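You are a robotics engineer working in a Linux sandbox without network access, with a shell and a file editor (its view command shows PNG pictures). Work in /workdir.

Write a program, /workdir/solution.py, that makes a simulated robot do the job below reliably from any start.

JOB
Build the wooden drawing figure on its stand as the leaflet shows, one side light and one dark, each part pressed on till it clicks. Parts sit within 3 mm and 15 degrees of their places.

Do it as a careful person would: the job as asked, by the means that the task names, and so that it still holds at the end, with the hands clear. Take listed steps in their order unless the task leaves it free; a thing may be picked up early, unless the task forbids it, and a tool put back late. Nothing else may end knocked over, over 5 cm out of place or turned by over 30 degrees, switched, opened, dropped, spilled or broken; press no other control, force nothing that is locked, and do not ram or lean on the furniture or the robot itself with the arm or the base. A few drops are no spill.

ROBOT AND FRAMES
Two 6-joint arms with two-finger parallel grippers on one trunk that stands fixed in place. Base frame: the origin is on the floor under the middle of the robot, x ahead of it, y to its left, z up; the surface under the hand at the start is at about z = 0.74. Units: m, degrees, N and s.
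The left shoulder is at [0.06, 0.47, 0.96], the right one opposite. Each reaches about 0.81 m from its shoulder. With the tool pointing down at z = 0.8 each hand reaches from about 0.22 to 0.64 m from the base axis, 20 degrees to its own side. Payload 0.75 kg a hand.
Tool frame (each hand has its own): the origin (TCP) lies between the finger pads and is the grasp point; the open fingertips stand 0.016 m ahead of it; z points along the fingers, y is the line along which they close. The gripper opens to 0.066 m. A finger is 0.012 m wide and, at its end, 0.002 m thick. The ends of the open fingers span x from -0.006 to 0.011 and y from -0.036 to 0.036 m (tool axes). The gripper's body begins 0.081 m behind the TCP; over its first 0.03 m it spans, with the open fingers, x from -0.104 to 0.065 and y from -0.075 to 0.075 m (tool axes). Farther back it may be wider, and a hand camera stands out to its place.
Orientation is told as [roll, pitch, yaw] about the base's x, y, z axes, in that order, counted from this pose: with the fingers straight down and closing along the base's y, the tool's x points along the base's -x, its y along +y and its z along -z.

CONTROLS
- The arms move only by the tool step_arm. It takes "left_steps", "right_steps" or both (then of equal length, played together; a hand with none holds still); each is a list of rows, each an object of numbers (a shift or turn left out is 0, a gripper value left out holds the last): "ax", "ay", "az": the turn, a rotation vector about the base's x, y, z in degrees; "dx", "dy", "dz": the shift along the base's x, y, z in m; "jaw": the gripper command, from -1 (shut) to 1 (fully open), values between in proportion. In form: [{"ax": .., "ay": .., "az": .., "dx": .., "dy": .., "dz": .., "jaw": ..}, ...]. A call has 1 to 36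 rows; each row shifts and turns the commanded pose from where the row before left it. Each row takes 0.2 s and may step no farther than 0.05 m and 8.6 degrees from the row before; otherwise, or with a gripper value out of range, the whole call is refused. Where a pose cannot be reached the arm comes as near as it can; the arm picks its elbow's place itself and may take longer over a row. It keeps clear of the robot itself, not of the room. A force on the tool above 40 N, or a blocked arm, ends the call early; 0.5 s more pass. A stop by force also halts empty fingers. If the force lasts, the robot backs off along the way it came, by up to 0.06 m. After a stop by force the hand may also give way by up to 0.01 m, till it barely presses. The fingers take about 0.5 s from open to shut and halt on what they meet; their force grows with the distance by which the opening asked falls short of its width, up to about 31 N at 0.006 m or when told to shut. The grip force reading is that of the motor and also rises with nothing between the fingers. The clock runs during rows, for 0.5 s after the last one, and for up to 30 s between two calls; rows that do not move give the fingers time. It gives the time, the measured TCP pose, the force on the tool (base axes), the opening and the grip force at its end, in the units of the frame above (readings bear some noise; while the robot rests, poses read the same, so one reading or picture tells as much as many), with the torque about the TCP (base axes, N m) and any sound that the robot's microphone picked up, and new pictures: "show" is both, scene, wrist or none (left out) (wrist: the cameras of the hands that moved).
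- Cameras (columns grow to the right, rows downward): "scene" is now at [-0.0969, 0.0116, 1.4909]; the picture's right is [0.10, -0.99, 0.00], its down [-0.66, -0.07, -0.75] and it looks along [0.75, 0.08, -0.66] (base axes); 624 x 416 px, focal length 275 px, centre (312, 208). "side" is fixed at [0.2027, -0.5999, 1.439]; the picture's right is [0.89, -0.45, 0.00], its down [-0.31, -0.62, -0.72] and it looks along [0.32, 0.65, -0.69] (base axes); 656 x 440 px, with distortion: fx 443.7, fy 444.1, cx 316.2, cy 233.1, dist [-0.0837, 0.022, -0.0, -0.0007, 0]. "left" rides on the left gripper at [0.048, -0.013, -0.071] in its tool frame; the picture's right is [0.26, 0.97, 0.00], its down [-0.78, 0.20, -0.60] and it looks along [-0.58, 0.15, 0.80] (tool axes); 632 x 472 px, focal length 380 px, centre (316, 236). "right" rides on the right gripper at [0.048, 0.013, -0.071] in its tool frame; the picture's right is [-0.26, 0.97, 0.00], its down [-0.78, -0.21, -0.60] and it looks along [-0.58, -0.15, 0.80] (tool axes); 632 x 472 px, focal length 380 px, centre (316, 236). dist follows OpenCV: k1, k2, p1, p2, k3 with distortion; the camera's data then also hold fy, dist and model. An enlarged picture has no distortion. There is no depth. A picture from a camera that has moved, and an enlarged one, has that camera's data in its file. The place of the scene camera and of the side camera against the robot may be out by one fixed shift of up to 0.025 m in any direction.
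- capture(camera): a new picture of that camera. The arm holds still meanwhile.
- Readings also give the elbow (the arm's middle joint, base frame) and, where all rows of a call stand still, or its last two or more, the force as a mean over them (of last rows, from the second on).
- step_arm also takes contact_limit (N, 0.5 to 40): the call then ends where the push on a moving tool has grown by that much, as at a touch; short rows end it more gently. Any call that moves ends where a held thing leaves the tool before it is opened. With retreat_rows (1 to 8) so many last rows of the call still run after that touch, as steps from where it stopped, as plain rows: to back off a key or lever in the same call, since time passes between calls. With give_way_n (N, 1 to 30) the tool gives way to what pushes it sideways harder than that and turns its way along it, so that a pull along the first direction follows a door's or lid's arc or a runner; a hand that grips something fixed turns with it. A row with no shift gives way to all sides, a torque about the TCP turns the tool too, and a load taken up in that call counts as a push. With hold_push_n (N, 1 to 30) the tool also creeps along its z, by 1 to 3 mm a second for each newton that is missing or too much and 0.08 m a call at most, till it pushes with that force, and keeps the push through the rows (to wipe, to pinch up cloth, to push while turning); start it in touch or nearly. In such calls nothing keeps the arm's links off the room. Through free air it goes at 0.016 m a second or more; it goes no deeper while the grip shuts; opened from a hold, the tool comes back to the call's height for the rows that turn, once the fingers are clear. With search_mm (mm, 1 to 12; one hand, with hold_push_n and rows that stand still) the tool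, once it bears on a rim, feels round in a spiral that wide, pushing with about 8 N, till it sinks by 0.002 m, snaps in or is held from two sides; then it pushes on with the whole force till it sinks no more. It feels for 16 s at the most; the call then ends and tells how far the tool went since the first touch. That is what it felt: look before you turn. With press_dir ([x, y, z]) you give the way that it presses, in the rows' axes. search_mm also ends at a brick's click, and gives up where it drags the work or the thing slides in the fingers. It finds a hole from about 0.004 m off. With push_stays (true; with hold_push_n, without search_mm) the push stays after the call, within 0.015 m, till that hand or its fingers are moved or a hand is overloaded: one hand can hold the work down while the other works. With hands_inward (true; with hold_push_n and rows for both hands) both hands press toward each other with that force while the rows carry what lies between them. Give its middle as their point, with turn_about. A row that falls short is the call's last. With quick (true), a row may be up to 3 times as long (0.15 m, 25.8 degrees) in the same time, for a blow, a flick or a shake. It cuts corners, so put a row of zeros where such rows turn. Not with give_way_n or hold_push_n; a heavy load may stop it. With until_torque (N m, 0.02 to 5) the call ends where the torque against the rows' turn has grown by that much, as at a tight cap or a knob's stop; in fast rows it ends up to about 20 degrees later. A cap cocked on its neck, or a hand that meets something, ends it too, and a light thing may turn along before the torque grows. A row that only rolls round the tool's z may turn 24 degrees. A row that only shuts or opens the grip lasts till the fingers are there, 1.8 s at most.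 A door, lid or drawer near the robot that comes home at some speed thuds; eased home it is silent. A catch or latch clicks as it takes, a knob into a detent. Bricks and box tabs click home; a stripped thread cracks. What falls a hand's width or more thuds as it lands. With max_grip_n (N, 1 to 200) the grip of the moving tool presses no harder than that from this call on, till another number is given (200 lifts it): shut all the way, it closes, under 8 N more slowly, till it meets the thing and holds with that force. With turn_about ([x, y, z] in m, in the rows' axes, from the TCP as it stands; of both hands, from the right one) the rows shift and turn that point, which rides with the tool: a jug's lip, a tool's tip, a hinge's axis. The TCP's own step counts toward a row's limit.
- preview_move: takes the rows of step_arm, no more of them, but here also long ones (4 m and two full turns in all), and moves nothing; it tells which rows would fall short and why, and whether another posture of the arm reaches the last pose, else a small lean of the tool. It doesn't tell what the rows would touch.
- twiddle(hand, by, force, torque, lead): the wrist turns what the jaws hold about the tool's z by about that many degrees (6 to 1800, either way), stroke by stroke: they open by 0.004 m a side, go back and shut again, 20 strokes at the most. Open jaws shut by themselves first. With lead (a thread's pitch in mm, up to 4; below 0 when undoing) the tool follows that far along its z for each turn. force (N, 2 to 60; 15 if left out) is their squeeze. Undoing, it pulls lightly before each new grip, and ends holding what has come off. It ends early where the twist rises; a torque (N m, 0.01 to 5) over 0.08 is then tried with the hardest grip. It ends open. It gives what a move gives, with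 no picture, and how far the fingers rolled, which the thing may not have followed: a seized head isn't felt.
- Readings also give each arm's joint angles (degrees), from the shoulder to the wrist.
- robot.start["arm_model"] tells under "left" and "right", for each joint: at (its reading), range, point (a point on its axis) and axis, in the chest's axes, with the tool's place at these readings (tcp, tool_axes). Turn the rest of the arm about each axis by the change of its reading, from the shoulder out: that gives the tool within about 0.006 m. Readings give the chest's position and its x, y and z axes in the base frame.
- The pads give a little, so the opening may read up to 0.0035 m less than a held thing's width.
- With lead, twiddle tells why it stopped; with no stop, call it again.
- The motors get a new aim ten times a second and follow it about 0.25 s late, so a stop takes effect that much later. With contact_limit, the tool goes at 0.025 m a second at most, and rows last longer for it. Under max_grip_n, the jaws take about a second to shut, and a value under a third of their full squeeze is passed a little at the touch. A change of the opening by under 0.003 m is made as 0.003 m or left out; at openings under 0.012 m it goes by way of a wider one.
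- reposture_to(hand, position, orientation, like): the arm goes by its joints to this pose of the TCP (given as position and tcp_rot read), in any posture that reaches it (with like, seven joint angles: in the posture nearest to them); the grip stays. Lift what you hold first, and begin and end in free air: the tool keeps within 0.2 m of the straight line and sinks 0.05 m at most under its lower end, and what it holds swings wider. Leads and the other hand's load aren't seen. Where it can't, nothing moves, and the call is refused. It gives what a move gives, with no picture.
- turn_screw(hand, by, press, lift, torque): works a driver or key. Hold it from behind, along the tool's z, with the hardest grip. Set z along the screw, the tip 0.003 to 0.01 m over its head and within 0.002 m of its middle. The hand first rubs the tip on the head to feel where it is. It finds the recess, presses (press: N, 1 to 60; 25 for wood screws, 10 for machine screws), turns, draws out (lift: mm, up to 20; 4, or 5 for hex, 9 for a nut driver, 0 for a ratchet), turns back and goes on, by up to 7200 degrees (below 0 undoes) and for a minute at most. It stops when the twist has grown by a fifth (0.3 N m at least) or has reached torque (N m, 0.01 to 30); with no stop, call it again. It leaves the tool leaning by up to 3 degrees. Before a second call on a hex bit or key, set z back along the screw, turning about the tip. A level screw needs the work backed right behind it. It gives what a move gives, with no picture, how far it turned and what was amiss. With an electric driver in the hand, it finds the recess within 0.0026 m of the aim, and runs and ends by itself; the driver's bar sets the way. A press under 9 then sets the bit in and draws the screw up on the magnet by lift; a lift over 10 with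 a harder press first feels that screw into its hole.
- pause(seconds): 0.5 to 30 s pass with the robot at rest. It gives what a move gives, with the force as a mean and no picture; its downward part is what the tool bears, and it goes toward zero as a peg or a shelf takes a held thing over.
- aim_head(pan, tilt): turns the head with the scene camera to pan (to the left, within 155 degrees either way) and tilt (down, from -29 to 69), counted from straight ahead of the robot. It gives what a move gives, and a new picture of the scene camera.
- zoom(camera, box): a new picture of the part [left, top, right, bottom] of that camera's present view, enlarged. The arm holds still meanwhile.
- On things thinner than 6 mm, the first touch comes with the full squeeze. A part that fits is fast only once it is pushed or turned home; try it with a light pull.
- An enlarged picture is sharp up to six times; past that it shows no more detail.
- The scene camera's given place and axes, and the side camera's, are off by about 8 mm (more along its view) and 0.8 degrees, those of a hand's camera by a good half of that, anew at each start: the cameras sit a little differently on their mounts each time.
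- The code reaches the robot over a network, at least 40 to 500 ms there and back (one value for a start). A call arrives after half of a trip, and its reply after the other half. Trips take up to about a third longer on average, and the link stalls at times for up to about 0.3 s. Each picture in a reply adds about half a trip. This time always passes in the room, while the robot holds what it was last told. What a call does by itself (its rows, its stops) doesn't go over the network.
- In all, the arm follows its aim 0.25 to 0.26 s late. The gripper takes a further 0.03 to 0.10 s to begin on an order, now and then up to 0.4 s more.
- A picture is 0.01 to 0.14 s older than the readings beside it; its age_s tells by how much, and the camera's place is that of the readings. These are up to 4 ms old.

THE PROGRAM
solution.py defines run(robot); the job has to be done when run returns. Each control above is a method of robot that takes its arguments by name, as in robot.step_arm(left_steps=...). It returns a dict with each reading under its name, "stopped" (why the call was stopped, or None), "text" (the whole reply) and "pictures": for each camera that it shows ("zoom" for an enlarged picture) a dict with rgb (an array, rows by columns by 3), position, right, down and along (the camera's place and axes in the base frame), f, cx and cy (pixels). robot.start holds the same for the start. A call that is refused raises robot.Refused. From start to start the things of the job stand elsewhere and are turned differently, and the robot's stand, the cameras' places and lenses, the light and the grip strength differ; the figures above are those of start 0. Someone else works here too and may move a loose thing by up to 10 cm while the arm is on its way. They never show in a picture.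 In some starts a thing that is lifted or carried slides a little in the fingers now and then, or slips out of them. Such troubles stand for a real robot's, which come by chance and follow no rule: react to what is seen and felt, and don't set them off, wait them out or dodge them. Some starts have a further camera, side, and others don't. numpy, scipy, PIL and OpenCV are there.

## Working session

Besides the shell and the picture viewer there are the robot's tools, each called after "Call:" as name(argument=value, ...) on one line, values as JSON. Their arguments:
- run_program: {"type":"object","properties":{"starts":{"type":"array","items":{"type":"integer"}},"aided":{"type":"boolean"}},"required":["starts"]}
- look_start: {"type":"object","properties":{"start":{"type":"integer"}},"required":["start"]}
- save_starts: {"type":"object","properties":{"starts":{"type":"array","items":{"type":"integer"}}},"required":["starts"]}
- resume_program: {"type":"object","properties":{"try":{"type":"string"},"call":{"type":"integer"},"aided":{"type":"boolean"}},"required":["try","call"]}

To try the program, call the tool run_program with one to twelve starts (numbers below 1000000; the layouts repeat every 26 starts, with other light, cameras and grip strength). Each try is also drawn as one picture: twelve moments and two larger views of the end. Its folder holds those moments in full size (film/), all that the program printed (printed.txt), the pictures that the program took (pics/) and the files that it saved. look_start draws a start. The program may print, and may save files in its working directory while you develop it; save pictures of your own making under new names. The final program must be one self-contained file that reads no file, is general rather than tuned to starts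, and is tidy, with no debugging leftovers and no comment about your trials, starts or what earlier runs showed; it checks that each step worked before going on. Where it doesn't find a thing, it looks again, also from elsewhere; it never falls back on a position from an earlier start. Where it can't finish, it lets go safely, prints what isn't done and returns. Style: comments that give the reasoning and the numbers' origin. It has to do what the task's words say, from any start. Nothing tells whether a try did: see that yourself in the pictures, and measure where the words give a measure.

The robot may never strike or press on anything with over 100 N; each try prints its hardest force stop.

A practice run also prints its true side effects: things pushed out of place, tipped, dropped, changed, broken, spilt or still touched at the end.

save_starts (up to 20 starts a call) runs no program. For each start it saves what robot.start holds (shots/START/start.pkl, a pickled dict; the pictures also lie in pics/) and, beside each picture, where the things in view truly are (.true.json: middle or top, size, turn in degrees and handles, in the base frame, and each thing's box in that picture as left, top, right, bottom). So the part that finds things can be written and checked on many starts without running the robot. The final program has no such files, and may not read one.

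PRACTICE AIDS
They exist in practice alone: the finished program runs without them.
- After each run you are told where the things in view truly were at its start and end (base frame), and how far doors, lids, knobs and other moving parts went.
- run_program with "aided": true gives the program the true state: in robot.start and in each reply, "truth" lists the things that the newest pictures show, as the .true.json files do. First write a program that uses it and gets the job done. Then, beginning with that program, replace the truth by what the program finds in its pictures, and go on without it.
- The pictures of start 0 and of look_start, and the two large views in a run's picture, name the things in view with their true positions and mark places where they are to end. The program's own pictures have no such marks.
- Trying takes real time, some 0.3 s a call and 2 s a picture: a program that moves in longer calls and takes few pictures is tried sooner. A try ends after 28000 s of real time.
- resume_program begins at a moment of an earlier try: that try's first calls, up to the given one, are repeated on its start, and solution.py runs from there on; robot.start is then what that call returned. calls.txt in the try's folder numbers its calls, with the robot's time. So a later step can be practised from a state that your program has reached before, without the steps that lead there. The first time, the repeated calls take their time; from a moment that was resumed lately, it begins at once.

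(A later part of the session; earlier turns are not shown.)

```bash
cd /workdir && cat src/a_geo.py src/b_shapes.py
```

```text
import collections
import functools
import itertools

import cv2
import numpy as np
from scipy.sparse.csgraph import dijkstra
from scipy.spatial import ConvexHull, KDTree
from scipy.spatial.transform import Rotation

MM = 1e-3
DEG = np.pi / 180
UP = np.array([0.0, 0.0, 1.0])
ORIGIN = np.zeros(3)


# ---------------------------------------------------------------------------
# Poses (4 x 4 matrices)
# ---------------------------------------------------------------------------

def unit(v):
    v = np.asarray(v, float)
    return v / (np.linalg.norm(v, axis=-1, keepdims=True) + 1e-12)


def pose(rot=None, at=(0, 0, 0)):
    out = np.eye(4)
    if rot is not None:
        out[:3, :3] = rot
    out[:3, 3] = at
    return out


def shift(x=0.0, y=0.0, z=0.0):
    return pose(None, (x, y, z))


def turn(vector, about=(0, 0, 0)):
    """The turn by a rotation vector about a point."""
    rot = cv2.Rodrigues(np.array(vector, float))[0]
    return pose(rot, about - rot @ np.asarray(about, float))


def rx(angle):
    return turn((angle, 0, 0))


def ry(angle):
    return turn((0, angle, 0))


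def rz(angle):
    return turn((0, 0, angle))


def rotvec(T):
    return Rotation.from_matrix(T[:3, :3]).as_rotvec()


def inv(T):
    return np.linalg.inv(T)


def apply(T, points):
    return np.asarray(points, float) @ T[:3, :3].T + T[:3, 3]


def frame(z, x, at=(0, 0, 0)):
    """The pose with this z axis whose x axis is nearest to x."""
    z = unit(z)
    x = unit(np.asarray(x, float) - z * (z @ x))
    return pose(np.column_stack([x, np.cross(z, x), z]), at)


def swing(a, b):
    """The rotation vector of the shortest turn from direction a to b."""
    axis = np.cross(unit(a), unit(b))
    return unit(axis) * np.arctan2(np.linalg.norm(axis), unit(a) @ unit(b))


def angle(a, b):
    return np.linalg.norm(swing(a, b))


def gap(A, B):
    """Distance and angle between two poses."""
    return np.linalg.norm(A[:3, 3] - B[:3, 3]), np.linalg.norm(rotvec(inv(A) @ B))


def blend(A, B, share):
    """The pose that share of the straight way from A to B."""
    rot = turn(rotvec(B @ inv(A)) * share)[:3, :3] @ A[:3, :3]
    return pose(rot, A[:3, 3] + share * (B[:3, 3] - A[:3, 3]))


# ---------------------------------------------------------------------------
# Shapes
# ---------------------------------------------------------------------------
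# Sizes are in mm, measured from the outlines in close-up pictures. A part's frame has its origin
# at the mouth of its hole and z up along the figure; x runs from the light side to the dark one,
# and the toes point along -y. Turned pieces are given as (height, radius).

PROFILES = {
    "pin": [(0, 2.0), (6.6, 2.0), (8, 1.0)],
    "shin ball": [(0, 5.8), (2, 6.9), (4.5, 7.1), (6.8, 6.75), (9.5, 5.2)],
    "shin": [(9.7, 5.9), (10.6, 6.2), (29, 8.0), (41.4, 8.9), (51.4, 8.3), (56, 6.4)],
    "thigh ball": [(0, 6.6), (2.3, 8), (5.5, 8.4), (8.1, 7.9), (11.2, 6.1)],
    "thigh": [(10.9, 6.3), (11.9, 7.9), (32.2, 10.1), (46, 11.1), (57, 10.5), (62, 8.2)],
    "upper arm ball": [(0, 6.5), (2.6, 8), (5.5, 8.3), (8, 7.9), (10.7, 6.4)],
    "upper arm": [(11, 6.9), (12, 9.1), (44.5, 7.2), (48, 5.8)],
    "forearm ball": [(0, 5.4), (2, 6.5), (4.2, 6.8), (6.5, 6.4), (8.7, 5.1)],
    "forearm": [(8.8, 5.3), (9.8, 6.5), (33, 5.65), (36, 4.4)],
    "hand ball": [(0, 5.4), (2, 6.5), (4.2, 6.8), (6.5, 6.4), (9.6, 5), (12.8, 3.9)],
    "hand": [(10, 6.5), (16, 9.1), (24, 9.45), (31.9, 7.5), (36, 3.4)],
    "hips": [(0, 29.2), (3.2, 31), (11.9, 31), (24, 27), (32.3, 19.7)],
    "chest ball": [(0, 10), (4, 12.3), (7.8, 13), (12.5, 12.3), (16, 9.7)],
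    "chest": [(15, 17.3), (18.2, 21), (41, 26.7), (55, 28.6), (61.6, 26.1), (64, 13)],
    "shoulder": [(42.5, 3.6), (45, 7.7), (47.2, 9.5), (52.8, 11.2), (58, 10.4), (59.5, 8)],
    "head ball": [(0, 5.8), (2.2, 7.1), (4.9, 7.6), (7.4, 7.3), (10, 5.7)],
    "head": [(8.6, 6.1), (15.2, 10.1), (19, 12.3), (28, 14.55), (35.7, 14), (42.6, 10.3), (46, 4)],
    "stand": [(0, 55), (14.7, 55), (18, 51.7)],
    "rod": [(18, 2.5), (160, 2.5), (162, 1.6)],
}
# Depth over width of the pieces that are oval.
OVAL = {"hand": 0.51, "hips": 0.54, "chest": 0.57}
# Corners (half width, y, height) of a foot and of its print on the stand.
FOOT = [(5.1, 11.8, 0), (7.7, 6.6, 0), (8.4, -17.6, 0), (5.7, -28.4, 0), (0.6, -31.3, 0),
        (5.6, 12, 0.9), (8.4, 6.7, 1), (9.05, -18, 1), (6.2, -29, 1), (0.7, -32, 1),
        (5.6, 12, 14), (8.4, 6.7, 13.9), (9.05, -18, 11.8), (6.2, -29, 9.6), (0.7, -32, 9.1),
        (4.35, 9.7, 16), (6.7, 5.4, 16), (7.1, -17.5, 14.1), (3.75, -29.2, 11.7)]
PRINT = [(6.5, 13, 18.1), (9.5, 6.3, 18.1), (10.3, -18.2, 18.1), (7.3, -30, 18.1), (0.4, -33.5, 18.1)]
LEGS, SHOULDERS, PIN = 19.0, 37.5, 8.0
# The board that the kit lies on: its size, and its parking pins as (across, along) from its middle.
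BOARD = (250, 600, 9)
BOARD_PINS = ([(9, s * v) for s in (-1, 1) for v in (110, 185, 255)]
              + [(-70, s * v) for s in (-1, 1) for v in (185, 255)] + [(86, -135), (86, 221)])
TABLE = 0.74
FLOOR = TABLE + BOARD[2] * MM


class Piece:
    """A convex piece: its corners, its faces' planes, and what it looks like."""

    def __init__(self, corners, stuff):
        self.points, self.stuff = np.asarray(corners, float) * MM, stuff
        planes = ConvexHull(self.points, qhull_options="QJ").equations
        self.planes = planes[np.unique(planes.round(3), axis=0, return_index=True)[1]]

    def outside(self, points):
        """How far points lie outside, at least (below 0: inside)."""
        return (points @ self.planes[:, :3].T + self.planes[:, 3]).max(-1)


def turned(name, stuff, x=0.0, z=0.0):
    height, radius = np.array(PROFILES[name], float).T[..., None]
    around = np.linspace(0, 2 * np.pi, int(np.clip(radius.max() * 4, 12, 56)) // 4 * 4, endpoint=False)
    rings = [x + radius * np.cos(around), radius * OVAL.get(name, 1) * np.sin(around), z + height + 0 * around]
    return Piece(np.stack(rings, -1).reshape(-1, 3), stuff)


def mirrored(corners, stuff, x=0.0):
    return Piece(np.vstack([corners, np.multiply(corners, (-1, 1, 1))]) + (x, 0, 0), stuff)


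def box(xs, ys, zs, stuff="black"):
    return Piece(list(itertools.product(xs, ys, zs)), stuff)


def kind_of(name):
    return name.replace("light ", "").replace("dark ", "")


def height_of(name):
    """Where a part's pin begins (mm)."""
    return 16 if "foot" in name else PROFILES[kind_of(name)][-1][0]


def pieces_of(name):
    kind, wood, top = kind_of(name), "dark" if "dark" in name else "light", height_of(name)
    if kind == "stand":
        return [turned("stand", wood), turned("rod", "metal"),
                mirrored(PRINT, "cream", -LEGS), turned("pin", "metal", -LEGS, top),
                mirrored(PRINT, "dark", LEGS), turned("pin", "metal", LEGS, top)]
    out = [mirrored(FOOT, wood)] if kind == "foot" else [turned(k, wood) for k in (kind, kind + " ball") if k in PROFILES]
    if kind not in ("hand", "head"):
        out.append(turned("pin", "metal", 0, top))
    if kind == "chest":
        for x, stuff in ((-SHOULDERS, "light"), (SHOULDERS, "dark")):
            out += [turned("shoulder", stuff, x), turned("pin", "metal", x, height_of("shoulder"))]
    return out


class Thing:
    """Rigid pieces with a pose."""

    def __init__(self, name, T, pieces=None):
        self.name, self.T = name, T
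        self.pieces = pieces or SHAPES[name]
        self.points = np.vstack([piece.points for piece in self.pieces])
        solid = np.vstack([piece.points for piece in self.pieces if piece.stuff != "metal"])
        self.middle = (solid.min(0) + solid.max(0)) / 2
        self.score, self.seen, self.merit = 0.0, 0, 0.0

    @property
    def centre(self):
        return apply(self.T, self.middle)


def both(*kinds):
    return [shade + kind for kind in kinds for shade in ("light ", "dark ")]


# The leaflet's order.
ORDER = ["stand"] + both("foot", "shin", "thigh") + ["hips", "chest", "head"] + both("upper arm", "forearm", "hand")
SHAPES = {name: pieces_of(name) for name in ORDER}


# What each kind is pressed onto.
BEARERS = {"foot": "stand", "shin": "foot", "thigh": "shin", "hips": "thigh", "chest": "hips", "head": "chest",
           "upper arm": "chest", "forearm": "upper arm", "hand": "forearm"}


def bearers_of(name):
    other = "dark" if "light" in name else "light" if "dark" in name else "neither"
    return [below for below in ORDER if kind_of(below) == BEARERS.get(kind_of(name)) and other not in below]


def seat_of(name):
    """A part's place in the stand's frame."""
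    if name == "stand":
        return np.eye(4)
    kind, below = kind_of(name), bearers_of(name)[0]
    x = (SHOULDERS if "arm" in kind or kind == "hand" else LEGS) * (("dark" in name) - ("light" in name))
    return shift(x * MM, 0, seat_of(below)[2, 3] + height_of("shoulder" if kind == "upper arm" else below) * MM)


# A finger's edges, as (z, half width, distance beyond half the opening). Its middle lies at x = 2.4.
FINGER = [(16, 4.6, 0.1), (16, 5.7, 0.9), (-14, 14.5, 2.7), (-14, 11.6, 14.7), (-60, 30, 7), (-60, 28, 36)]
PADS = 2.4
# The rest of a hand, from its outline (x, z) and half width: rail, camera, bracket opposite the camera, wrist.
HAND_BODY = [Piece([(x, side * half, z) for x, z in outline for side in (-1, 1)], "black") for outline, half in (
    ([(-38, -81), (30, -81), (30, -112), (-38, -112)], 75),
    ([(65, -83), (57, -70), (40, -79), (25, -88), (48, -93)], 24),
    ([(-106, -92), (-117, -116), (-74, -141), (-36, -138), (-36, -110)], 25),
    ([(-36, -112), (36, -112), (36, -235), (-36, -235)], 36))]


@functools.cache
def fingers(opening, edges=6):
    return [Piece([(PADS + s * half, side * (opening / MM / 2 + y), z) for z, half, y in FINGER[:edges] for s in (-1, 1)],
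                  "black") for side in (-1, 1)]
```

```bash
cd /workdir && cat src/d_arm.py
```

```text
# ---------------------------------------------------------------------------
# The arms
# ---------------------------------------------------------------------------

# Link lengths, from robot.start["arm_model"]: elbow offset, upper arm, forearm, wrist to TCP.
ELBOW, UPPER, FORE, HAND = 0.0595, 0.3, 0.3, 0.1998
# Joint ranges less a margin. The wrist always bends the same way and the elbow never straightens,
# so that no path crosses a singular posture.
RANGES = np.radians([[-168, 168], [-95, 69], [27, 173], [-168, 168], [19, 120], [-168, 168]])
# The joints' stiffness (N m a radian), from how far they yield to a known load.
STIFFNESS = np.array([230, 185, 230, 60, 75, 40])
STROKE = 0.066


class Setback(Exception):
    """A step didn't work; the message says what was seen or felt."""


class Link:
    """Calls the robot's controls, and counts how many more joints are heard to snap home than to pop loose."""

    def __init__(self, robot):
        self.robot, self.start, self.snaps = robot, robot.start, 0

    def __call__(self, control, **arguments):
        try:
            reply = getattr(self.robot, control)(**arguments)
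        except self.robot.Refused as refusal:
            raise Setback(f"{control} was refused ({refusal})") from refusal
        heard = str(reply.get("heard"))
        self.snaps += heard.count("snap") - heard.count("pop")
        return reply


def axis_turns(axis, angles):
    """Rotation matrices about the y (1) or z (2) axis."""
    i, j = (axis + 1) % 3, (axis + 2) % 3
    out = np.zeros(np.shape(angles) + (3, 3))
    out[..., axis, axis] = 1
    out[..., i, i] = out[..., j, j] = np.cos(angles)
    out[..., j, i] = np.sin(angles)
    out[..., i, j] = -np.sin(angles)
    return out


class Arm:
    """One arm. Its commanded pose is tracked as joint angles (aim), beside the read ones (q)."""

    def __init__(self, link, name):
        self.link, self.name = link, name
        self.side = 1 if name == "left" else -1
        self.shoulder = np.add(link.start["chest position"], link.start["arm_model"][name]["point"][1])
        self.note(link.start)
        # Where the last move was to take the joints, and what has been learnt of their sag.
        self.aim, self.goal, self.trim = self.q, self.q, np.zeros(6)
        # The camera's pose on the tool as it is given, and as it is measured.
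        self.lens = View(link.start["pictures"][name])
        self.mount = self.camera = inv(self.T) @ self.lens.T
        # What the pictures add to the read pose: a shift (base axes) and a turn (tool axes).
        self.off, self.askew = np.zeros(3), np.eye(4)
        self.sightings = []
        # Whether a stop has left the command unknown.
        self.adrift = False
        # The thing held, its pose in the tool's frame, its weight, and the tool's pose where it was taken.
        self.load, self.grip, self.weight, self.source = None, None, 0.0, None

    def note(self, reply):
        """Takes over this arm's readings."""
        key = self.name + "_"
        rot = Rotation.from_euler("xyz", reply[key + "tcp_rot"], degrees=True).as_matrix() * [-1, 1, -1]
        self.note_pose(pose(rot, reply[key + "position"]))
        self.opening = reply[key + "finger_gap"]
        self.force = np.array(reply.get(key + "mean force", reply[key + "force"]))
        return reply

    def note_pose(self, T):
        self.T, self.q = T, self.joints(T, anyhow=True)

    def where(self):
        """Where the tool is believed to be."""
        return shift(*self.off) @ self.T @ self.askew

    def reading(self, T):
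        """What the tool's pose reads when it is at T."""
        return shift(*-self.off) @ T @ inv(self.askew)

    def seen_at(self, T):
        self.off = T[:3, 3] - self.T[:3, 3]
        self.askew = turn(rotvec(inv(self.T) @ T))
        self.sightings.append(np.r_[self.q, self.off, rotvec(self.askew)])

    def recall(self, q):
        """Expects the tool to be off as it was seen to be in like postures."""
        if self.sightings:
            seen = np.array(self.sightings)
            weights = (np.linalg.norm((seen[:, :6] - q) * (1, 1, 1, 1, 1, 0.3), axis=1) + 0.2) ** -6
            mean = np.average(seen[:, 6:], axis=0, weights=weights)
            self.off, self.askew = mean[:3], turn(mean[3:])

    def links(self, q):
        """The elbows, wrists and tool poses at these joint angles."""
        q = np.moveaxis(np.asarray(q), -1, 0)
        rot = axis_turns(2, -self.side * q[0]) @ axis_turns(1, q[1])
        elbow = self.shoulder + rot @ [ELBOW, 0, UPPER]
        rot = rot @ axis_turns(1, q[2])
        wrist = elbow + rot[..., 2] * FORE
        rot = rot @ axis_turns(2, -self.side * q[3]) @ axis_turns(1, q[4]) @ axis_turns(2, -self.side * q[5])
        T = np.zeros(q.shape[1:] + (4, 4))
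        T[..., :3, :3], T[..., :3, 3], T[..., 3, 3] = rot, wrist + rot[..., 2] * HAND, 1
        return elbow, wrist, T

    def tool(self, q):
        return self.links(q)[2]

    def cloud(self):
        """Points on hand, load and forearm."""
        pieces = [*HAND_BODY, *fingers(round(self.opening, 2))]
        corners = [piece.points for piece in pieces] + ([apply(self.grip, self.load.points[::20])] if self.load else [])
        local = np.vstack([(points[:, None] * share + points * (1 - share)).reshape(-1, 3) for points in corners for share in (0.25, 0.5)])
        elbow, wrist, _ = self.links(self.q)
        around = np.vstack([np.eye(3), -np.eye(3)]) * 0.04
        local = local[np.unique(np.round(local / 0.012), axis=0, return_index=True)[1]]
        return np.vstack([apply(self.where(), local), (np.linspace(elbow, wrist, 12)[:, None] + around).reshape(-1, 3)])

    def joints(self, T, anyhow=False):
        """The joint angles for tool poses; NaN where they are out of range."""
        x, y, z = np.moveaxis(T[..., :3, 3] - HAND * T[..., :3, 2] - self.shoulder, -1, 0)
        upper, kink = np.hypot(ELBOW, UPPER), np.arctan2(ELBOW, UPPER)
        bend = np.arccos(np.clip((x * x + y * y + z * z - upper ** 2 - FORE ** 2) / (2 * upper * FORE), -1, 1))
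        heading = np.arctan2(y, x)
        lift = np.arctan2(np.hypot(x, y), z) - np.arctan2(FORE * np.sin(bend), upper + FORE * np.cos(bend)) - kink
        rest = axis_turns(1, -lift - bend - kink) @ axis_turns(2, -heading) @ T[..., :3, :3]
        q = np.stack([-self.side * heading, lift, bend + kink,
                      -self.side * np.arctan2(rest[..., 1, 2], rest[..., 0, 2]),
                      np.arccos(np.clip(rest[..., 2, 2], -1, 1)),
                      -self.side * np.arctan2(rest[..., 2, 1], -rest[..., 2, 0])], -1)
        inside = ((q >= RANGES[:, 0]) & (q <= RANGES[:, 1])).all(-1, keepdims=True)
        return q if anyhow else np.where(inside, q, np.nan)

    def slopes(self, q, at=(0, 0, 0)):
        """How a point on the tool shifts for each radian of each joint (a column each)."""
        return ((self.tool(q + np.eye(6) * 1e-5) - self.tool(q))[:, :3] @ np.r_[at, 1]).T / 1e-5

    def lag(self, q, way):
        """How far the command has to lead each joint that comes to rest at q, going this way (-1, 0, 1).

        Gravity sags shoulder and elbow, and friction grows with the same load (both measured by
        stepping the joints to and fro).
        """
        elbow, wrist, T = self.links(q)
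        out = unit((wrist - self.shoulder) * [1, 1, 0])
        reach = (0.7 * wrist + 0.3 * T[:3, 3] - self.shoulder) @ out
        fore = (0.7 * wrist + 0.3 * T[:3, 3] - elbow) @ out
        levers = self.slopes(q)[2]
        sag = np.array([0, -2.35 * reach, -1.9 * fore, 2.8 * levers[3], 2.3 * levers[4], 0])
        play = np.array([0.3, 0.1 + 1.35 * reach, 0.2 + 1.1 * fore, 0.16, 0.14, 0.28])
        return (sag + way * play) * DEG + self.trim + levers * self.weight / STIFFNESS

    def thrust(self, q, at):
        """How much further the command has to lead to push down with a newton, without twist, at a point (tool frame)."""
        return -self.slopes(q, at)[2] / STIFFNESS

    def rows(self, path, pace):
        """Rows that take the command along straight lines in joint space."""
        out = []
        for q0, q1 in zip([self.aim] + path, path):
            probe = self.tool(np.linspace(q0, q1, 9))
            far, turned = 8 * np.max([gap(A, B) for A, B in zip(probe, probe[1:])], axis=0)
            count = int(max(far / 0.04, max(turned, np.abs(q1 - q0).max()) / (7 * DEG)) / pace) + 1
            poses = self.tool(np.linspace(q0, q1, count + 1))
            for A, B in zip(poses, poses[1:]):
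                step = np.r_[B[:3, 3] - A[:3, 3], rotvec(B @ inv(A)) / DEG]
                out.append(dict(zip(("dx", "dy", "dz", "ax", "ay", "az"), step.tolist())))
        return out

    def step(self, rows, **options):
        reply = self.note(self.link("step_arm", **{self.name + "_steps": rows}, **options))
        # A row that falls short ends the call, too. Either leaves the command where the arm got to.
        if reply["stopped"] or "out of reach" in reply["text"]:
            self.aim, self.adrift = self.q, True
            raise Setback(f"the {self.name} arm was stopped ({reply['stopped'] or 'out of reach'})")

    def drive(self, path, pace=1.0):
        """Takes the command through these joint angles."""
        rows = self.rows(list(path), pace)
        for first in range(0, len(rows), 36):
            self.step(rows[first:first + 36])
        self.aim = path[-1]

    def anchor(self, q):
        """Sets the command to q outright. Needed after calls that move it by themselves; in free air only."""
        T = self.tool(q)
        rot = Rotation.from_matrix(T[:3, :3] * [-1, 1, -1]).as_euler("xyz", degrees=True)
        self.note(self.link("reposture_to", hand=self.name, position=T[:3, 3].tolist(), orientation=rot.tolist(),
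                            like=np.insert(q / DEG, 2, 0).tolist()))
        self.aim, self.adrift = q, False

    def slide(self, goals, pace, turning=1):
        """Goes through joint angles that lie close together.

        A joint that turns back first has to take up its friction. That is done on the spot, or else
        the joints would set off one after the other and swing the tool some millimetres aside. A joint
        that is to stay is aimed at the middle of its friction, where it sticks.
        """
        path, q = [], self.q
        for self.goal in goals:
            way = np.sign(self.goal - q) * (np.abs(self.goal - q) > 0.02 * DEG) * turning
            lead = self.lag(self.goal, way)
            path += [q + lead, self.goal + lead]
            q = self.goal
        self.drive(path, pace)
        # Each call scatters by 0.1 to 0.3 degrees a joint, so little of one miss is taken for a steady one.
        # A miss of over 4 mm comes from a touch.
        if gap(self.T, self.tool(q))[0] < 4 * MM:
            self.trim = np.clip(self.trim + 0.15 * np.abs(way) * np.clip(q - self.q, -0.4 * DEG, 0.4 * DEG), -0.5 * DEG, 0.5 * DEG)

    def reach(self, *poses, pace=0.4):
        """Takes the tool through poses that lie close together. It ends within a millimetre or two."""
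        self.slide([self.joints(self.reading(T), anyhow=True) for T in poses], pace)

    def nudge(self, at, goal, above, slop):
        """Moves a point on the tool so that the shoulder's lift alone will take it down to a goal, from this far above.

        Only joints that are off by more than the slop (mm: across, along that way) turn; the fewer
        do, the less the tool scatters. Tells whether none had to.
        """
        slopes = self.slopes(self.q, at)[:, :3]
        miss = goal - apply(self.where(), at)
        change = np.linalg.solve(slopes, miss)
        change *= np.abs(change) * np.linalg.norm(np.cross(slopes.T, unit(slopes[:, 1])), axis=1) > slop[0] * MM
        rise = (miss - slopes @ change)[2] + above
        if not change.any() and abs(rise) < slop[1] * MM:
            return True
        change[1] = rise / slopes[2, 1]
        self.slide([np.r_[self.q[:3] + change, self.goal[3:]]], 0.25, (1, 1, 1, 0, 0, 0))
        return False

    def settle(self, at, goal, above, slop):
        return any(self.nudge(at, goal, above, slop) for _ in range(7))

    def jaws(self, opening):
        self.step([{"jaw": float(np.clip(2 * opening / STROKE - 1, -1, 1))}])

    def shut(self, force=200):
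        """Closes the fingers gently, so that the part settles between them and doesn't shoot off; then squeezes."""
        self.step([{"jaw": -1}, {}, {}], max_grip_n=5)
        self.step([{"jaw": -1}, {}], max_grip_n=force)
```

```bash
cd /workdir && cat src/f_plan.py
```

```text
# ---------------------------------------------------------------------------
# Choosing grips and ways
# ---------------------------------------------------------------------------

# Where each kind can be held: a point between the pads (mm); the bearings about its axis from which the
# hand may come (0: from +y, closing across x); how poor a hold that is for pressing it on; whether the
# fingers may meet it there a little askew; and whether they close along its axis instead.
Hold = collections.namedtuple("Hold", "point bearings cost askew endwise", defaults=(True, False))
HOLDS = {
    "foot": [Hold((0, -10, 8.5), (90, 270), np.inf, askew=False), Hold((0, -12, 8.5), (0, 180), 0),
             Hold((0, -14, 7), (90, 270), np.inf, endwise=True)],
    "shin": [Hold((0, 0, 30), (0,), 0), Hold((0, 0, 42), (0,), 1), Hold((0, 0, 20), (0,), 0.5)],
    "thigh": [Hold((0, 0, 32), (0,), 0), Hold((0, 0, 46), (0,), 1), Hold((0, 0, 22), (0,), 0.5)],
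    "upper arm": [Hold((0, 0, 26), (0,), 0), Hold((0, 0, 36), (0,), 0.7)],
    "forearm": [Hold((0, 0, 21), (0,), 0), Hold((0, 0, 28), (0,), 0.7)],
    "hand": [Hold((0, 0, 22), (0, 90), 0)],
    "head": [Hold((0, 0, 29), (0,), 0)],
    "hips": [Hold((0, 0, 13), (0,), 0, askew=False), Hold((0, 0, 13), (90,), 0),
             Hold((-13, 0, 16), (0,), np.inf, endwise=True), Hold((13, 0, 16), (0,), np.inf, endwise=True)],
    "chest": [Hold((0, 0, 28), (0, 180), 0), Hold((0, 0, 22), (0, 180), 0.5), Hold((0, 0, 50), (90, 270), 1),
              Hold((0, 0, 15), (), np.inf)],
    "stand": [Hold((0, 0, 140), range(0, 360, 15), 0, askew=False)],
}
# How far the hand may lean from square to the part's axis, over its pin.
LEANS = (-53, -46, -40, -28, -15, 0, 10, 20, 28, 34, 40, 46, 53, 60, 75, 90)
# The fingers come down this much wider than the part.
CLEARANCE = 13 * MM
# How far the fingertips reach past the point held. A foot is pressed on with less, to keep them above its sole.
OVERLAP, SHORT_OVERLAP = 9 * MM, 4.5 * MM
# The middle of what the fingertips hold, in the tool's frame.
PINCH = shift(PADS * MM, 0, 8 * MM)

# What one more carry costs, against the costs of grips and postures; and the cost of what leads nowhere.
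CARRY, HOPELESS = 6, 45

Grips = collections.namedtuple("Grips", "poses widths overlaps costs askew rough")
# One carry: the part's pose before and after it, the tool's pose on the part, the part's width there,
# and the turn (base axes) by which the fingers meet it askew.
Step = collections.namedtuple("Step", "cost arm start goal grip width twist rough final")


@functools.cache
def skin(name, spacing):
    """Points all over a thing's surface."""
    out = []
    for piece in SHAPES[name]:
        axes = [np.linspace(low, high, int((high - low) / spacing) + 2) for low, high in zip(piece.points.min(0), piece.points.max(0))]
        grid = np.stack(np.meshgrid(*axes), -1).reshape(-1, 3)
        heights = grid @ piece.planes[:, :3].T + piece.planes[:, 3]
        shell = np.abs(heights.max(1)) < 0.6 * spacing
        out.append((grid - piece.planes[heights.argmax(1), :3] * heights.max(1, keepdims=True))[shell])
    return np.vstack(out)


def grip_on(name, at, lean, flip, overlap=OVERLAP):
    """The tool's pose on a part and the part's width there, or None if the hand doesn't fit.

    In the frame at, the fingers close along x and come from +y, leaning toward +z. Flip turns the hand over.
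    """
    z, half, inner = np.array(FINGER)[[4, 2, 0]].T * MM
    along = -np.array([0, np.cos(lean * DEG), np.sin(lean * DEG)])
    T = at @ frame(along, np.cross((-1 if flip else 1, 0, 0), along)) @ shift(-PADS * MM, 0, overlap - z[-1])
    local = apply(inv(T), skin(name, 2 * MM))
    between = local[(local[:, 2] < z[-1]) & (np.abs(local[:, 0] - PADS * MM) < np.interp(local[:, 2], z, half))]
    left, right = ((side * between[:, 1] - np.interp(between[:, 2], z, inner)).max() for side in (1, -1))
    if left + right < STROKE - 3 * MM and min(piece.outside(local[::5]).min() for piece in HAND_BODY) > 10 * MM:
        return T @ shift(0, (left - right) / 2, 0), left + right, overlap
    return None


@functools.cache
def grips_on(name):
    """The grips that hold a part squarely, with their costs for pressing it on."""
    out = []
    for hold in HOLDS[kind_of(name)]:
        for bearing, lean, flip in itertools.product(hold.bearings, LEANS, (False, True)):
            at = shift(*np.multiply(hold.point, MM)) @ rz(bearing * DEG)
            if hold.endwise:
                at = at @ rx((90 - LYING.get(kind_of(name), 90)) * DEG) @ ry(np.pi / 2)
            # A hand that leans little leaves the joint in view; unflipped, its own camera sees the joint too.
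            pressing = hold.cost + ((lean - 20) / 30) ** 2 + 0.5 * flip if lean > -20 else np.inf
            if name == "stand":
                pressing = ((lean - 70) / 30) ** 2 if lean > 20 else np.inf
            for overlap, cost in [(OVERLAP, pressing)] if "foot" not in name else [(OVERLAP, np.inf), (SHORT_OVERLAP, pressing)]:
                if (overlap == OVERLAP or cost < np.inf) and (grip := grip_on(name, at, lean, flip, overlap)):
                    out.append((*grip, cost, hold.askew, 0))
    return out


def rough_grips(thing):
    """Grips from all around on a part as it lies. They only serve to fetch it from where no good one reaches.

    The wider the part is between the pads, the more on the slant they meet it, and the more that costs.
    """
    points = {hold.point for hold in HOLDS[kind_of(thing.name)] if not hold.endwise}
    found = [grip_on(thing.name, inv(thing.T) @ shift(*apply(thing.T, np.multiply(point, MM))) @ rz(yaw * DEG) @ rx(np.pi / 2), *way)
             for point in sorted(points)[:2] for yaw in range(0, 360, 10) for way in ((28, False), (40, False), (46, True))]
    found = [grip for grip in found if grip]
    return [(*grip, np.inf, False, 6 + 10 * (grip[1] / min(other[1] for other in found) - 1)) for grip in found]


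def twisted(T, twists):
    """Tool poses turned about their fingertips."""
    T = T @ PINCH
    T[..., :3, :3] = twists[..., :3, :3] @ T[..., :3, :3]
    return T @ inv(PINCH)


def opening_for(widths, twists):
    return np.minimum(widths + CLEARANCE + 20 * MM * np.abs(twists[..., 0, 1]), STROKE)


BODY_POINTS = np.vstack([piece.points for piece in HAND_BODY])


def on_robot(arm, T):
    """Whether the hand is where the robot won't let it go: at its own base or by the arm's column."""
    points = np.vstack([BODY_POINTS[::2] * (1, 0, 1), np.multiply([(0, -25, 16), (0, 25, 16), (0, -75, -85), (0, 75, -85)], MM)])
    x, y, z = np.moveaxis(points @ np.swapaxes(T[..., :3, :3], -1, -2) + (T[..., None, :3, 3] - arm.shoulder), -1, 0)
    return ((x < 0.14) & (z < -0.118) | (x < 0.172) & (z < -0.18) | (np.hypot(x, y) < np.where(z < -0.07, 0.18, 0.13))).any(-1)


def strain(arm, T):
    """The cost of postures: none in the middle of the joints' ranges, endless beyond them."""
    q = arm.joints(T)
    spare = np.minimum(q - RANGES[:, 0], RANGES[:, 1] - q)
    # The tool lies up to 6 degrees from where it is read; the straighter the wrist, the more the rolls turn for that.
    spare[..., 3::2] = (spare[..., 3::2] + 7 * DEG) * np.sin(q[..., 4:5]) - 7 * DEG
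    cost = 3 * (np.clip(1 - spare / (np.array([10, 10, 30, 15, 20, 15]) * DEG), 0, 1) ** 2).sum(-1)
    cost = np.where((spare < 0).any(-1), np.nan, cost)
    fair = ~np.isnan(cost)
    fair[fair] = ~on_robot(arm, T[fair])
    return np.where(fair, cost, np.inf)


def lowest(T, points):
    return (T[..., 2, :3] @ points.T).min(-1) + T[..., 2, 3]


class Obstacles:
    """What an arm has to keep clear of, as clouds of points, and the table."""

    def __init__(self, board, things, clutter):
        self.board, self.things = board, list(things)
        pins = apply(board.T, [(u * MM, v * MM, z * MM) for u, v in BOARD_PINS for z in (2, 5, 8)])
        self.fine = np.vstack([pins] + [apply(thing.T, skin(thing.name, 3 * MM)) for thing in self.things])
        self.coarse = np.vstack([pins, clutter] + [apply(thing.T, skin(thing.name, 8 * MM)) for thing in self.things])

    def tips(self, T, opening):
        """How far the fingertips are above the floor, with the board counted 3 mm wider."""
        corners = np.zeros(np.shape(opening) + (4, 3)) + [((PADS + x) * MM, 0, FINGER[0][0] * MM) for x in (-5.5, 5.5) * 2]
        corners[..., 1] = np.multiply.outer(np.add(opening, 2 * MM) / 2, (1, 1, -1, -1))
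        corners = corners @ np.swapaxes(T[..., :3, :3], -1, -2) + T[..., None, :3, 3]
        return (corners[..., 2] - np.where(self.board.inside(corners) > -3 * MM, FLOOR, TABLE)).min(-1)

    def backed_off(self, T, opening):
        """Poses drawn back along the fingers till the tips clear the floor, and by how much."""
        back = np.clip((0.5 * MM - self.tips(T, opening)) / np.maximum(-T[..., 2, 2], 0.05), 0, None)
        T = T.copy()
        T[..., :3, 3] -= T[..., :3, 2] * back[..., None]
        return T, back

    def finger_room(self, T, opening):
        near = self.fine[np.abs(self.fine - T[:3, 3]).max(1) < 0.1]
        local = apply(inv(T), np.vstack([near, T[:3, 3] + 1]))
        return min(piece.outside(local).min() for piece in fingers(round(opening, 3)))

    def body_room(self, arm, T, more=()):
        """The least room around hand and forearm (and more pieces in the tool's frame) at one pose."""
        local = apply(inv(T), self.coarse)
        local = np.vstack([local[np.abs(local + (0.02, 0, 0.09)).max(1) < 0.2], np.ones(3)])
        pieces = [*HAND_BODY, *more]
        room = min(piece.outside(local).min() for piece in pieces)
        room = min(room, min(lowest(T, piece.points) for piece in pieces) - FLOOR)
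        elbow, wrist, _ = arm.links(arm.joints(T, anyhow=True))
        high = self.coarse[self.coarse[:, 2] > min(wrist[2], elbow[2]) - 0.08] - wrist
        share = np.clip(high @ (elbow - wrist) / FORE ** 2, 0, 1)
        return min(room, np.linalg.norm(high - share[:, None] * (elbow - wrist), axis=1).min(initial=1) - 0.04)

    def crowding(self, arm, poses, opening, least=6 * MM):
        """The cost of how near the hand comes to things along these poses.

        Fingertips are placed to a millimetre or two and may brush a loose part. The hand's body may be
        6 mm from where it is thought to be.
        """
        body = min(self.body_room(arm, T) for T in poses)
        if body < least:
            return np.inf
        finger = min(self.finger_room(T, opening) for T in poses)
        if finger < -2 * MM:
            return np.inf
        return (max(0, 4 * MM - finger) / (2 * MM)) ** 2 + (max(0, 20 * MM - body) / (7 * MM)) ** 2

    def reaching(self, arm, T, opening):
        """The cost of the room on the way in to a grip."""
        return self.crowding(arm, [T, T @ shift(0, 0, -0.02), hover(T, 0.04), lookout(T)], opening)

    def free_spots(self, thing, keep_off):
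        """A few spots on either side where a part has most room on a flat floor, with their costs."""
        x, y = np.meshgrid(np.arange(0.30, 0.54, 0.015), np.arange(-0.40, 0.41, 0.015))
        spots = np.column_stack([x.ravel(), y.ravel(), np.zeros(x.size)])
        spots[:, 2] = self.board.floor(spots)
        size = np.linalg.norm(thing.points - thing.middle, axis=1).max()
        room = KDTree(self.coarse[self.coarse[:, 2] < FLOOR + 0.1, :2]).query(spots[:, :2])[0]
        room = np.minimum(room, np.abs(self.board.inside(spots)) + 0.01) - size
        costs = (np.where(room > 3 * MM, (1 - ramp(room, 0, 0.035)) ** 2 * 3, np.inf)
                 + ((spots[:, 0] - 0.41) / 0.1) ** 2 + ((np.abs(spots[:, 1]) - 0.2) / 0.12) ** 2
                 + 20 * ramp(np.linalg.norm((spots - keep_off)[:, :2], axis=1) - size, 0.15, 0.06))
        chosen = []
        for side in (1, 1, 1, -1, -1, -1):
            best = np.where(side * spots[:, 1] > 0, costs, np.inf).argmin()
            if np.isfinite(costs[best]):
                chosen.append((spots[best], costs[best]))
            costs = np.where(np.linalg.norm(spots - spots[best], axis=1) < 0.05, np.inf, costs)
        return chosen

    def vantage(self, arm, point, ways, costs):
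        """The hand's pose that shows a point best, with the camera at the end of one of these ways from it."""
        # The point is to show above the picture's middle, clear of the fingers.
        T = np.array([[frame(-way, np.cross(way, (0.6, 0.8, 0.01)), point + way) @ rz(roll * DEG) @ rx(-0.25)
                       for roll in range(0, 360, 15)] for way in ways]) @ inv(arm.camera)
        far = np.abs(arm.joints(T, anyhow=True) - arm.q) @ (0.3, 0.3, 0.3, 0.2, 0.2, 0.2)
        around = self.coarse[np.linalg.norm(self.coarse - point, axis=1) > 0.03] - point

        def extra(index):
            way = ways[index[0]]
            aside = np.linalg.norm(around - np.clip(around @ way / (way @ way), 0, 1)[:, None] * way, axis=1).min()
            room = self.body_room(arm, T[index], fingers(STROKE))
            return 10 * ramp(aside, 0.025, 0.005) + 5 * ramp(room, 0.06, 0.025) if room > 0.025 else np.inf
        index = cheapest(strain(arm, T) + far + np.asarray(costs)[:, None], extra)[1]
        return T[index] if index else None

    def route(self, arm, goal, wanted):
        """Joint angles that lead from the arm's posture to the goal's with the room wanted; None if none do."""
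        more = list(fingers(round(arm.opening, 3)))
        if arm.load:
            held = apply(arm.grip, arm.load.points) / MM
            more.append(Piece(held[ConvexHull(held).vertices], ""))
        ends = [arm.q, goal]
        poses = arm.tool(np.array(ends))
        rooms, spots, cornered = np.array([self.body_room(arm, T, more) for T in poses]), poses[:, :3, 3], on_robot(arm, poses)

        def clear(a, b):
            count = int(np.abs(b - a) @ (0.5, 0.5, 0.4, 0.2, 0.25, 0.12) / 0.02) + 2
            for T in arm.tool(np.linspace(a, b, count))[np.argsort(np.abs(np.arange(count) % 4 - 2), kind="stable")]:
                # Near its ends, the way needs only the room that these have.
                far = np.linalg.norm(T[:3, 3] - spots, axis=1)
                need = min(wanted, *(rooms - 2 * MM + 0.15 * np.maximum(0, far - 0.06)))
                if self.body_room(arm, T, more) < need or on_robot(arm, T) and not (cornered & (far < 0.05)).any():
                    return False
            return True

        stops = [shift(0, 0, up) @ arm.tool(q) @ shift(0, 0, -back) for q in ends for up, back in ((0.06, 0), (0.04, 0.07), (0.14, 0.04))]
        random = np.random.default_rng(0)
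        stops += [shift(x, y * arm.side, z) @ rz(-arm.side * a) @ ry(b)
                  for x, y, z, a, b in random.uniform((0.22, 0.1, 0.9, -0.3, 2.0), (0.5, 0.45, 1.2, 1.5, 3.1), (14, 5))]
        nodes = np.array(ends + [q for q in arm.joints(np.array(stops)) if not np.isnan(q).any()])
        lengths = np.linalg.norm((nodes[:, None] - nodes) * (0.5, 0.5, 0.4, 0.15, 0.2, 0.08), axis=2) + 0.03
        checked = set()
        while True:
            before = dijkstra(lengths, indices=0, return_predecessors=True)[1]
            if before[1] < 0:
                return None
            chain = [1]
            while chain[0]:
                chain.insert(0, before[chain[0]])
            for a, b in zip(chain, chain[1:]):
                if (a, b) not in checked and not clear(nodes[a], nodes[b]):
                    lengths[a, b] = lengths[b, a] = 0
                    break
                checked.add((a, b))
            else:
                return list(nodes[chain[1:]])


def lookout(T, back=0.075):
    """A pose short of T from which the camera has T's spot in view and the fingers don't hide it."""
    return T @ shift(0.15 * back, 0, -back)


def hover(T, up=0.03, back=0.0):
    return shift(0, 0, up) @ T @ shift(0, 0, -back)


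def entry(T):
    """The pose from which a part is brought to its seat: clear of the figure, even if the arm is 15 mm off."""
    return hover(T, 0.03, 0.04)


def table_poses(arm, name, places, grips, obstacles, twists=np.eye(4)):
    """The tool's poses for each place and grip, their costs, and the openings on the way there."""
    T = twisted(places[..., None, :, :] @ grips.poses, twists)
    opening = opening_for(grips.widths, twists) + np.zeros(T.shape[:-2])
    down = -T[..., 2, 2]
    T, back = obstacles.backed_off(T, opening)
    # How far the tips still reach past the part's middle. Along a slim part, a leaning fingertip's corner counts, too.
    corner = 2 * MM if kind_of(name) in ("foot", "head") else 5 * MM
    overlap = grips.overlaps - back + corner * np.minimum(np.abs(T[..., 2, 0]) / np.maximum(down, 0.05), 1)
    cost = np.full(back.shape, np.inf)
    fair = (overlap > 1.5 * MM) & (down > 0.05) & (lowest(T, BODY_POINTS) > FLOOR + 6 * MM)
    skew = np.arcsin(np.clip(T[fair][:, 2, 1], -1, 1))
    cost[fair] = (strain(arm, T[fair]) + np.minimum(strain(arm, lookout(T[fair])), 20) + (skew / (12 * DEG)) ** 2
                  + (np.clip(5.5 * MM - overlap[fair], 0, None) / (1.2 * MM)) ** 2)
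    return T, cost, opening


def cheapest(guesses, extra, limit=60):
    """Goes through options by their first costs, adding the extra cost of each, till none can be cheaper.

    Gives the best total and its index.
    """
    best = np.inf, None
    for flat in np.argsort(guesses, axis=None)[:limit]:
        index = np.unravel_index(flat, guesses.shape)
        if guesses[index] >= best[0] - 0.2:
            break
        total = guesses[index] + extra(index)
        if total < best[0]:
            best = total, index
    return best


def seat_costs(arm, name, T, holds):
    """The first costs of pressing a part on from these tool poses, given those of the holds."""
    cost = holds + np.where(lowest(T, BODY_POINTS) < FLOOR + 6 * MM, np.inf, 0)
    fair = np.isfinite(cost)
    cost[fair] += strain(arm, T[fair]) + strain(arm, entry(T[fair]))
    if name != "stand":
        # From its own side of the figure, a hand leaves the joint in view of the head and of the other
        # hand. From the other side it would have to reach past the rod.
        side = ("light" in name) - ("dark" in name) or arm.side
        across = side * unit(T[..., :2, 2])[..., 1]
        weight = 3 if kind_of(name) in LIMBS else 1
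        cost += np.where(across > 0.3, np.inf, weight * (1.5 * (1 + across) + 2 * (side != arm.side)))
    return cost


def best_seat(arm, T, costs, width, obstacles, room):
    """The least cost of pressing a part on from one of these tool poses, with that much room, and its index."""
    opening = min(width + 5 * MM, STROKE)
    return cheapest(costs, lambda index: 2 * obstacles.crowding(arm, [T[index], entry(T[index])], opening, room), 12)


class Planner:
    """Plans how one part gets to one of its goals: at once, or by way of a spot where it is taken anew.

    The obstacles are those of now, and later those that there will be when it is taken anew.
    """

    def __init__(self, arms, thing, goals, obstacles, spent, later, rough):
        self.arms, self.thing, self.obstacles, self.later, self.spent = arms, thing, obstacles, later, spent
        self.name, self.turns = thing.name, symmetries(thing.name)
        # Of the poses that look alike, the one with y uppermost comes first, as it does among the rests.
        starts = max(thing.T @ self.turns, key=lambda T: T[2, 1]) @ self.turns
        self.grips = Grips(*map(np.array, zip(*grips_on(self.name), *(rough_grips(Thing(self.name, starts[0])) if rough else []))))
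        # A part that leans a little may be met as if it lay flat, and one that can't be reached squarely 12 degrees askew.
        level = turn(lean(thing) * (np.linalg.norm(lean(thing)) < 30 * DEG and kind_of(self.name) not in ROUND))
        self.twists = np.repeat([np.eye(4), level, rz(12 * DEG) @ level, rz(-12 * DEG) @ level], len(starts), 0)
        self.starts, askew = np.tile(starts, (4, 1, 1)), np.where(self.grips.askew, 4, np.inf)
        awkward = np.repeat([self.grips.rough, self.grips.rough + 0.3, askew, askew], len(starts), 0)
        awkward[1:, self.grips.rough > 0] = np.inf
        self.goals = (goals[:, None] @ self.turns).reshape(-1, 4, 4)
        self.takes, self.seats = {}, {}
        for arm in arms:
            T, cost, opening = table_poses(arm, self.name, self.starts, self.grips, obstacles, self.twists[:, None])
            cost = cost + awkward
            for side, failed in spent[self.name]:
                # Grips like one that has failed cost more.
                cost = cost + 4 * (side == arm.name) * ramp(np.einsum("...ij,ij", T[..., :3, :3], failed[:3, :3]), 2.5, 3)
            self.takes[arm] = T, cost, opening
            T = self.goals[:, None] @ self.grips.poses
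            self.seats[arm] = T, seat_costs(arm, self.name, T, self.grips.costs)
        self.seat = functools.cache(self.seat)
        self.take = functools.cache(self.take)

    def seat(self, arm, k):
        """The cost of pressing the part on with this grip, and the goal for it."""
        T, cost = self.seats[arm]
        total, index = best_seat(arm, T[:, k], cost[:, k], self.grips.widths[k], self.later, 12 * MM)
        return total, self.goals[index] if index else None

    def take(self, arm, j, k):
        T, _, opening = self.takes[arm]
        return self.obstacles.reaching(arm, T[j, k], opening[j, k])

    def step(self, cost, arm, j, k, goal, final):
        return Step(cost, arm, self.starts[j], goal, self.grips.poses[k], self.grips.widths[k], self.twists[j],
                    self.grips.rough[k] > 0, final)

    def direct(self):
        """The best step that takes the part straight to its goal, or None."""
        steps = []
        for arm in self.arms:
            least = self.seats[arm][1].min(0)

            def extra(index):
                seat = self.seat(arm, index[1])[0] - least[index[1]]
                return seat if np.isinf(seat) else seat + self.take(arm, *index)
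            total, index = cheapest(self.takes[arm][1] + least, extra, 150)
            if index:
                steps.append(self.step(total, arm, *index, self.seat(arm, index[1])[1], True))
        return min(steps, key=lambda step: step.cost, default=None)

    def by_way_of(self, places, costs):
        """The best step that puts the part down at one of these places, or None. Its cost counts the carries after it."""
        places = places[:, None] @ (self.turns[:1] if kind_of(self.name) in ROUND else self.turns)
        there = {arm: table_poses(arm, self.name, places, self.grips, self.obstacles) for arm in self.arms}
        # Costs by place, arm, symmetry and grip; and by arm and grip, of going on from such a hold.
        touch = np.stack([there[arm][1] for arm in self.arms], 1) + self.grips.rough
        onward = np.array([[[self.seat(arm, k)[0] if usable else np.inf for k, usable in enumerate(row)]]
                           for arm, row in zip(self.arms, np.isfinite(touch).any((0, 2)))])
        # Carries after the next count double, as nothing is known of the room for them.
        for _ in range(2):
            worth = costs + (touch + onward).min((1, 2, 3))
            onward = np.minimum(onward, 2 * CARRY + (touch + worth[:, None, None, None]).min((0, 2))[:, None])
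        ahead = touch + onward
        # A part may be moved just to get it out of the way, while its own seat is still blocked.
        least = np.minimum(ahead.min((1, 2, 3)), HOPELESS)

        @functools.cache
        def go_on(p):
            def extra(index):
                T, _, opening = there[self.arms[index[0]]]
                return self.later.reaching(self.arms[index[0]], T[p][index[1:]], opening[p][index[1:]])
            return min(cheapest(ahead[p], extra, 8)[0], HOPELESS) - least[p]

        # A rough hold may leave the part anyhow between the fingers, so it is only put down as it lay.
        upset = np.where((places[..., 2, :3] @ self.starts[0, 2, :3] < 0.8)[..., None] & (self.grips.rough > 0), np.inf, 0)
        steps = []
        for arm in self.arms:
            cost, (put, put_cost, opening) = self.takes[arm][1], there[arm]
            usable = np.isfinite(put_cost).any((0, 1))
            first, best = np.full(cost.shape[1], np.inf), {}
            for flat in np.argsort(np.where(usable, cost, np.inf), axis=None)[:200]:
                j, k = np.unravel_index(flat, cost.shape)
                if usable[k] and np.isfinite(cost[j, k]) and k not in best and np.isfinite(self.take(arm, j, k)):
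                    first[k], best[k] = cost[j, k] + self.take(arm, j, k), j

            def extra(index):
                return go_on(index[0]) + self.obstacles.reaching(arm, put[index], opening[index])
            total, index = cheapest(first + put_cost + upset + (costs + least)[:, None, None], extra, 200)
            if index:
                p, j, k = index
                steps.append(self.step(total, arm, best[k], k, places[p, j], False))
        return min(steps, key=lambda step: step.cost, default=None)
```

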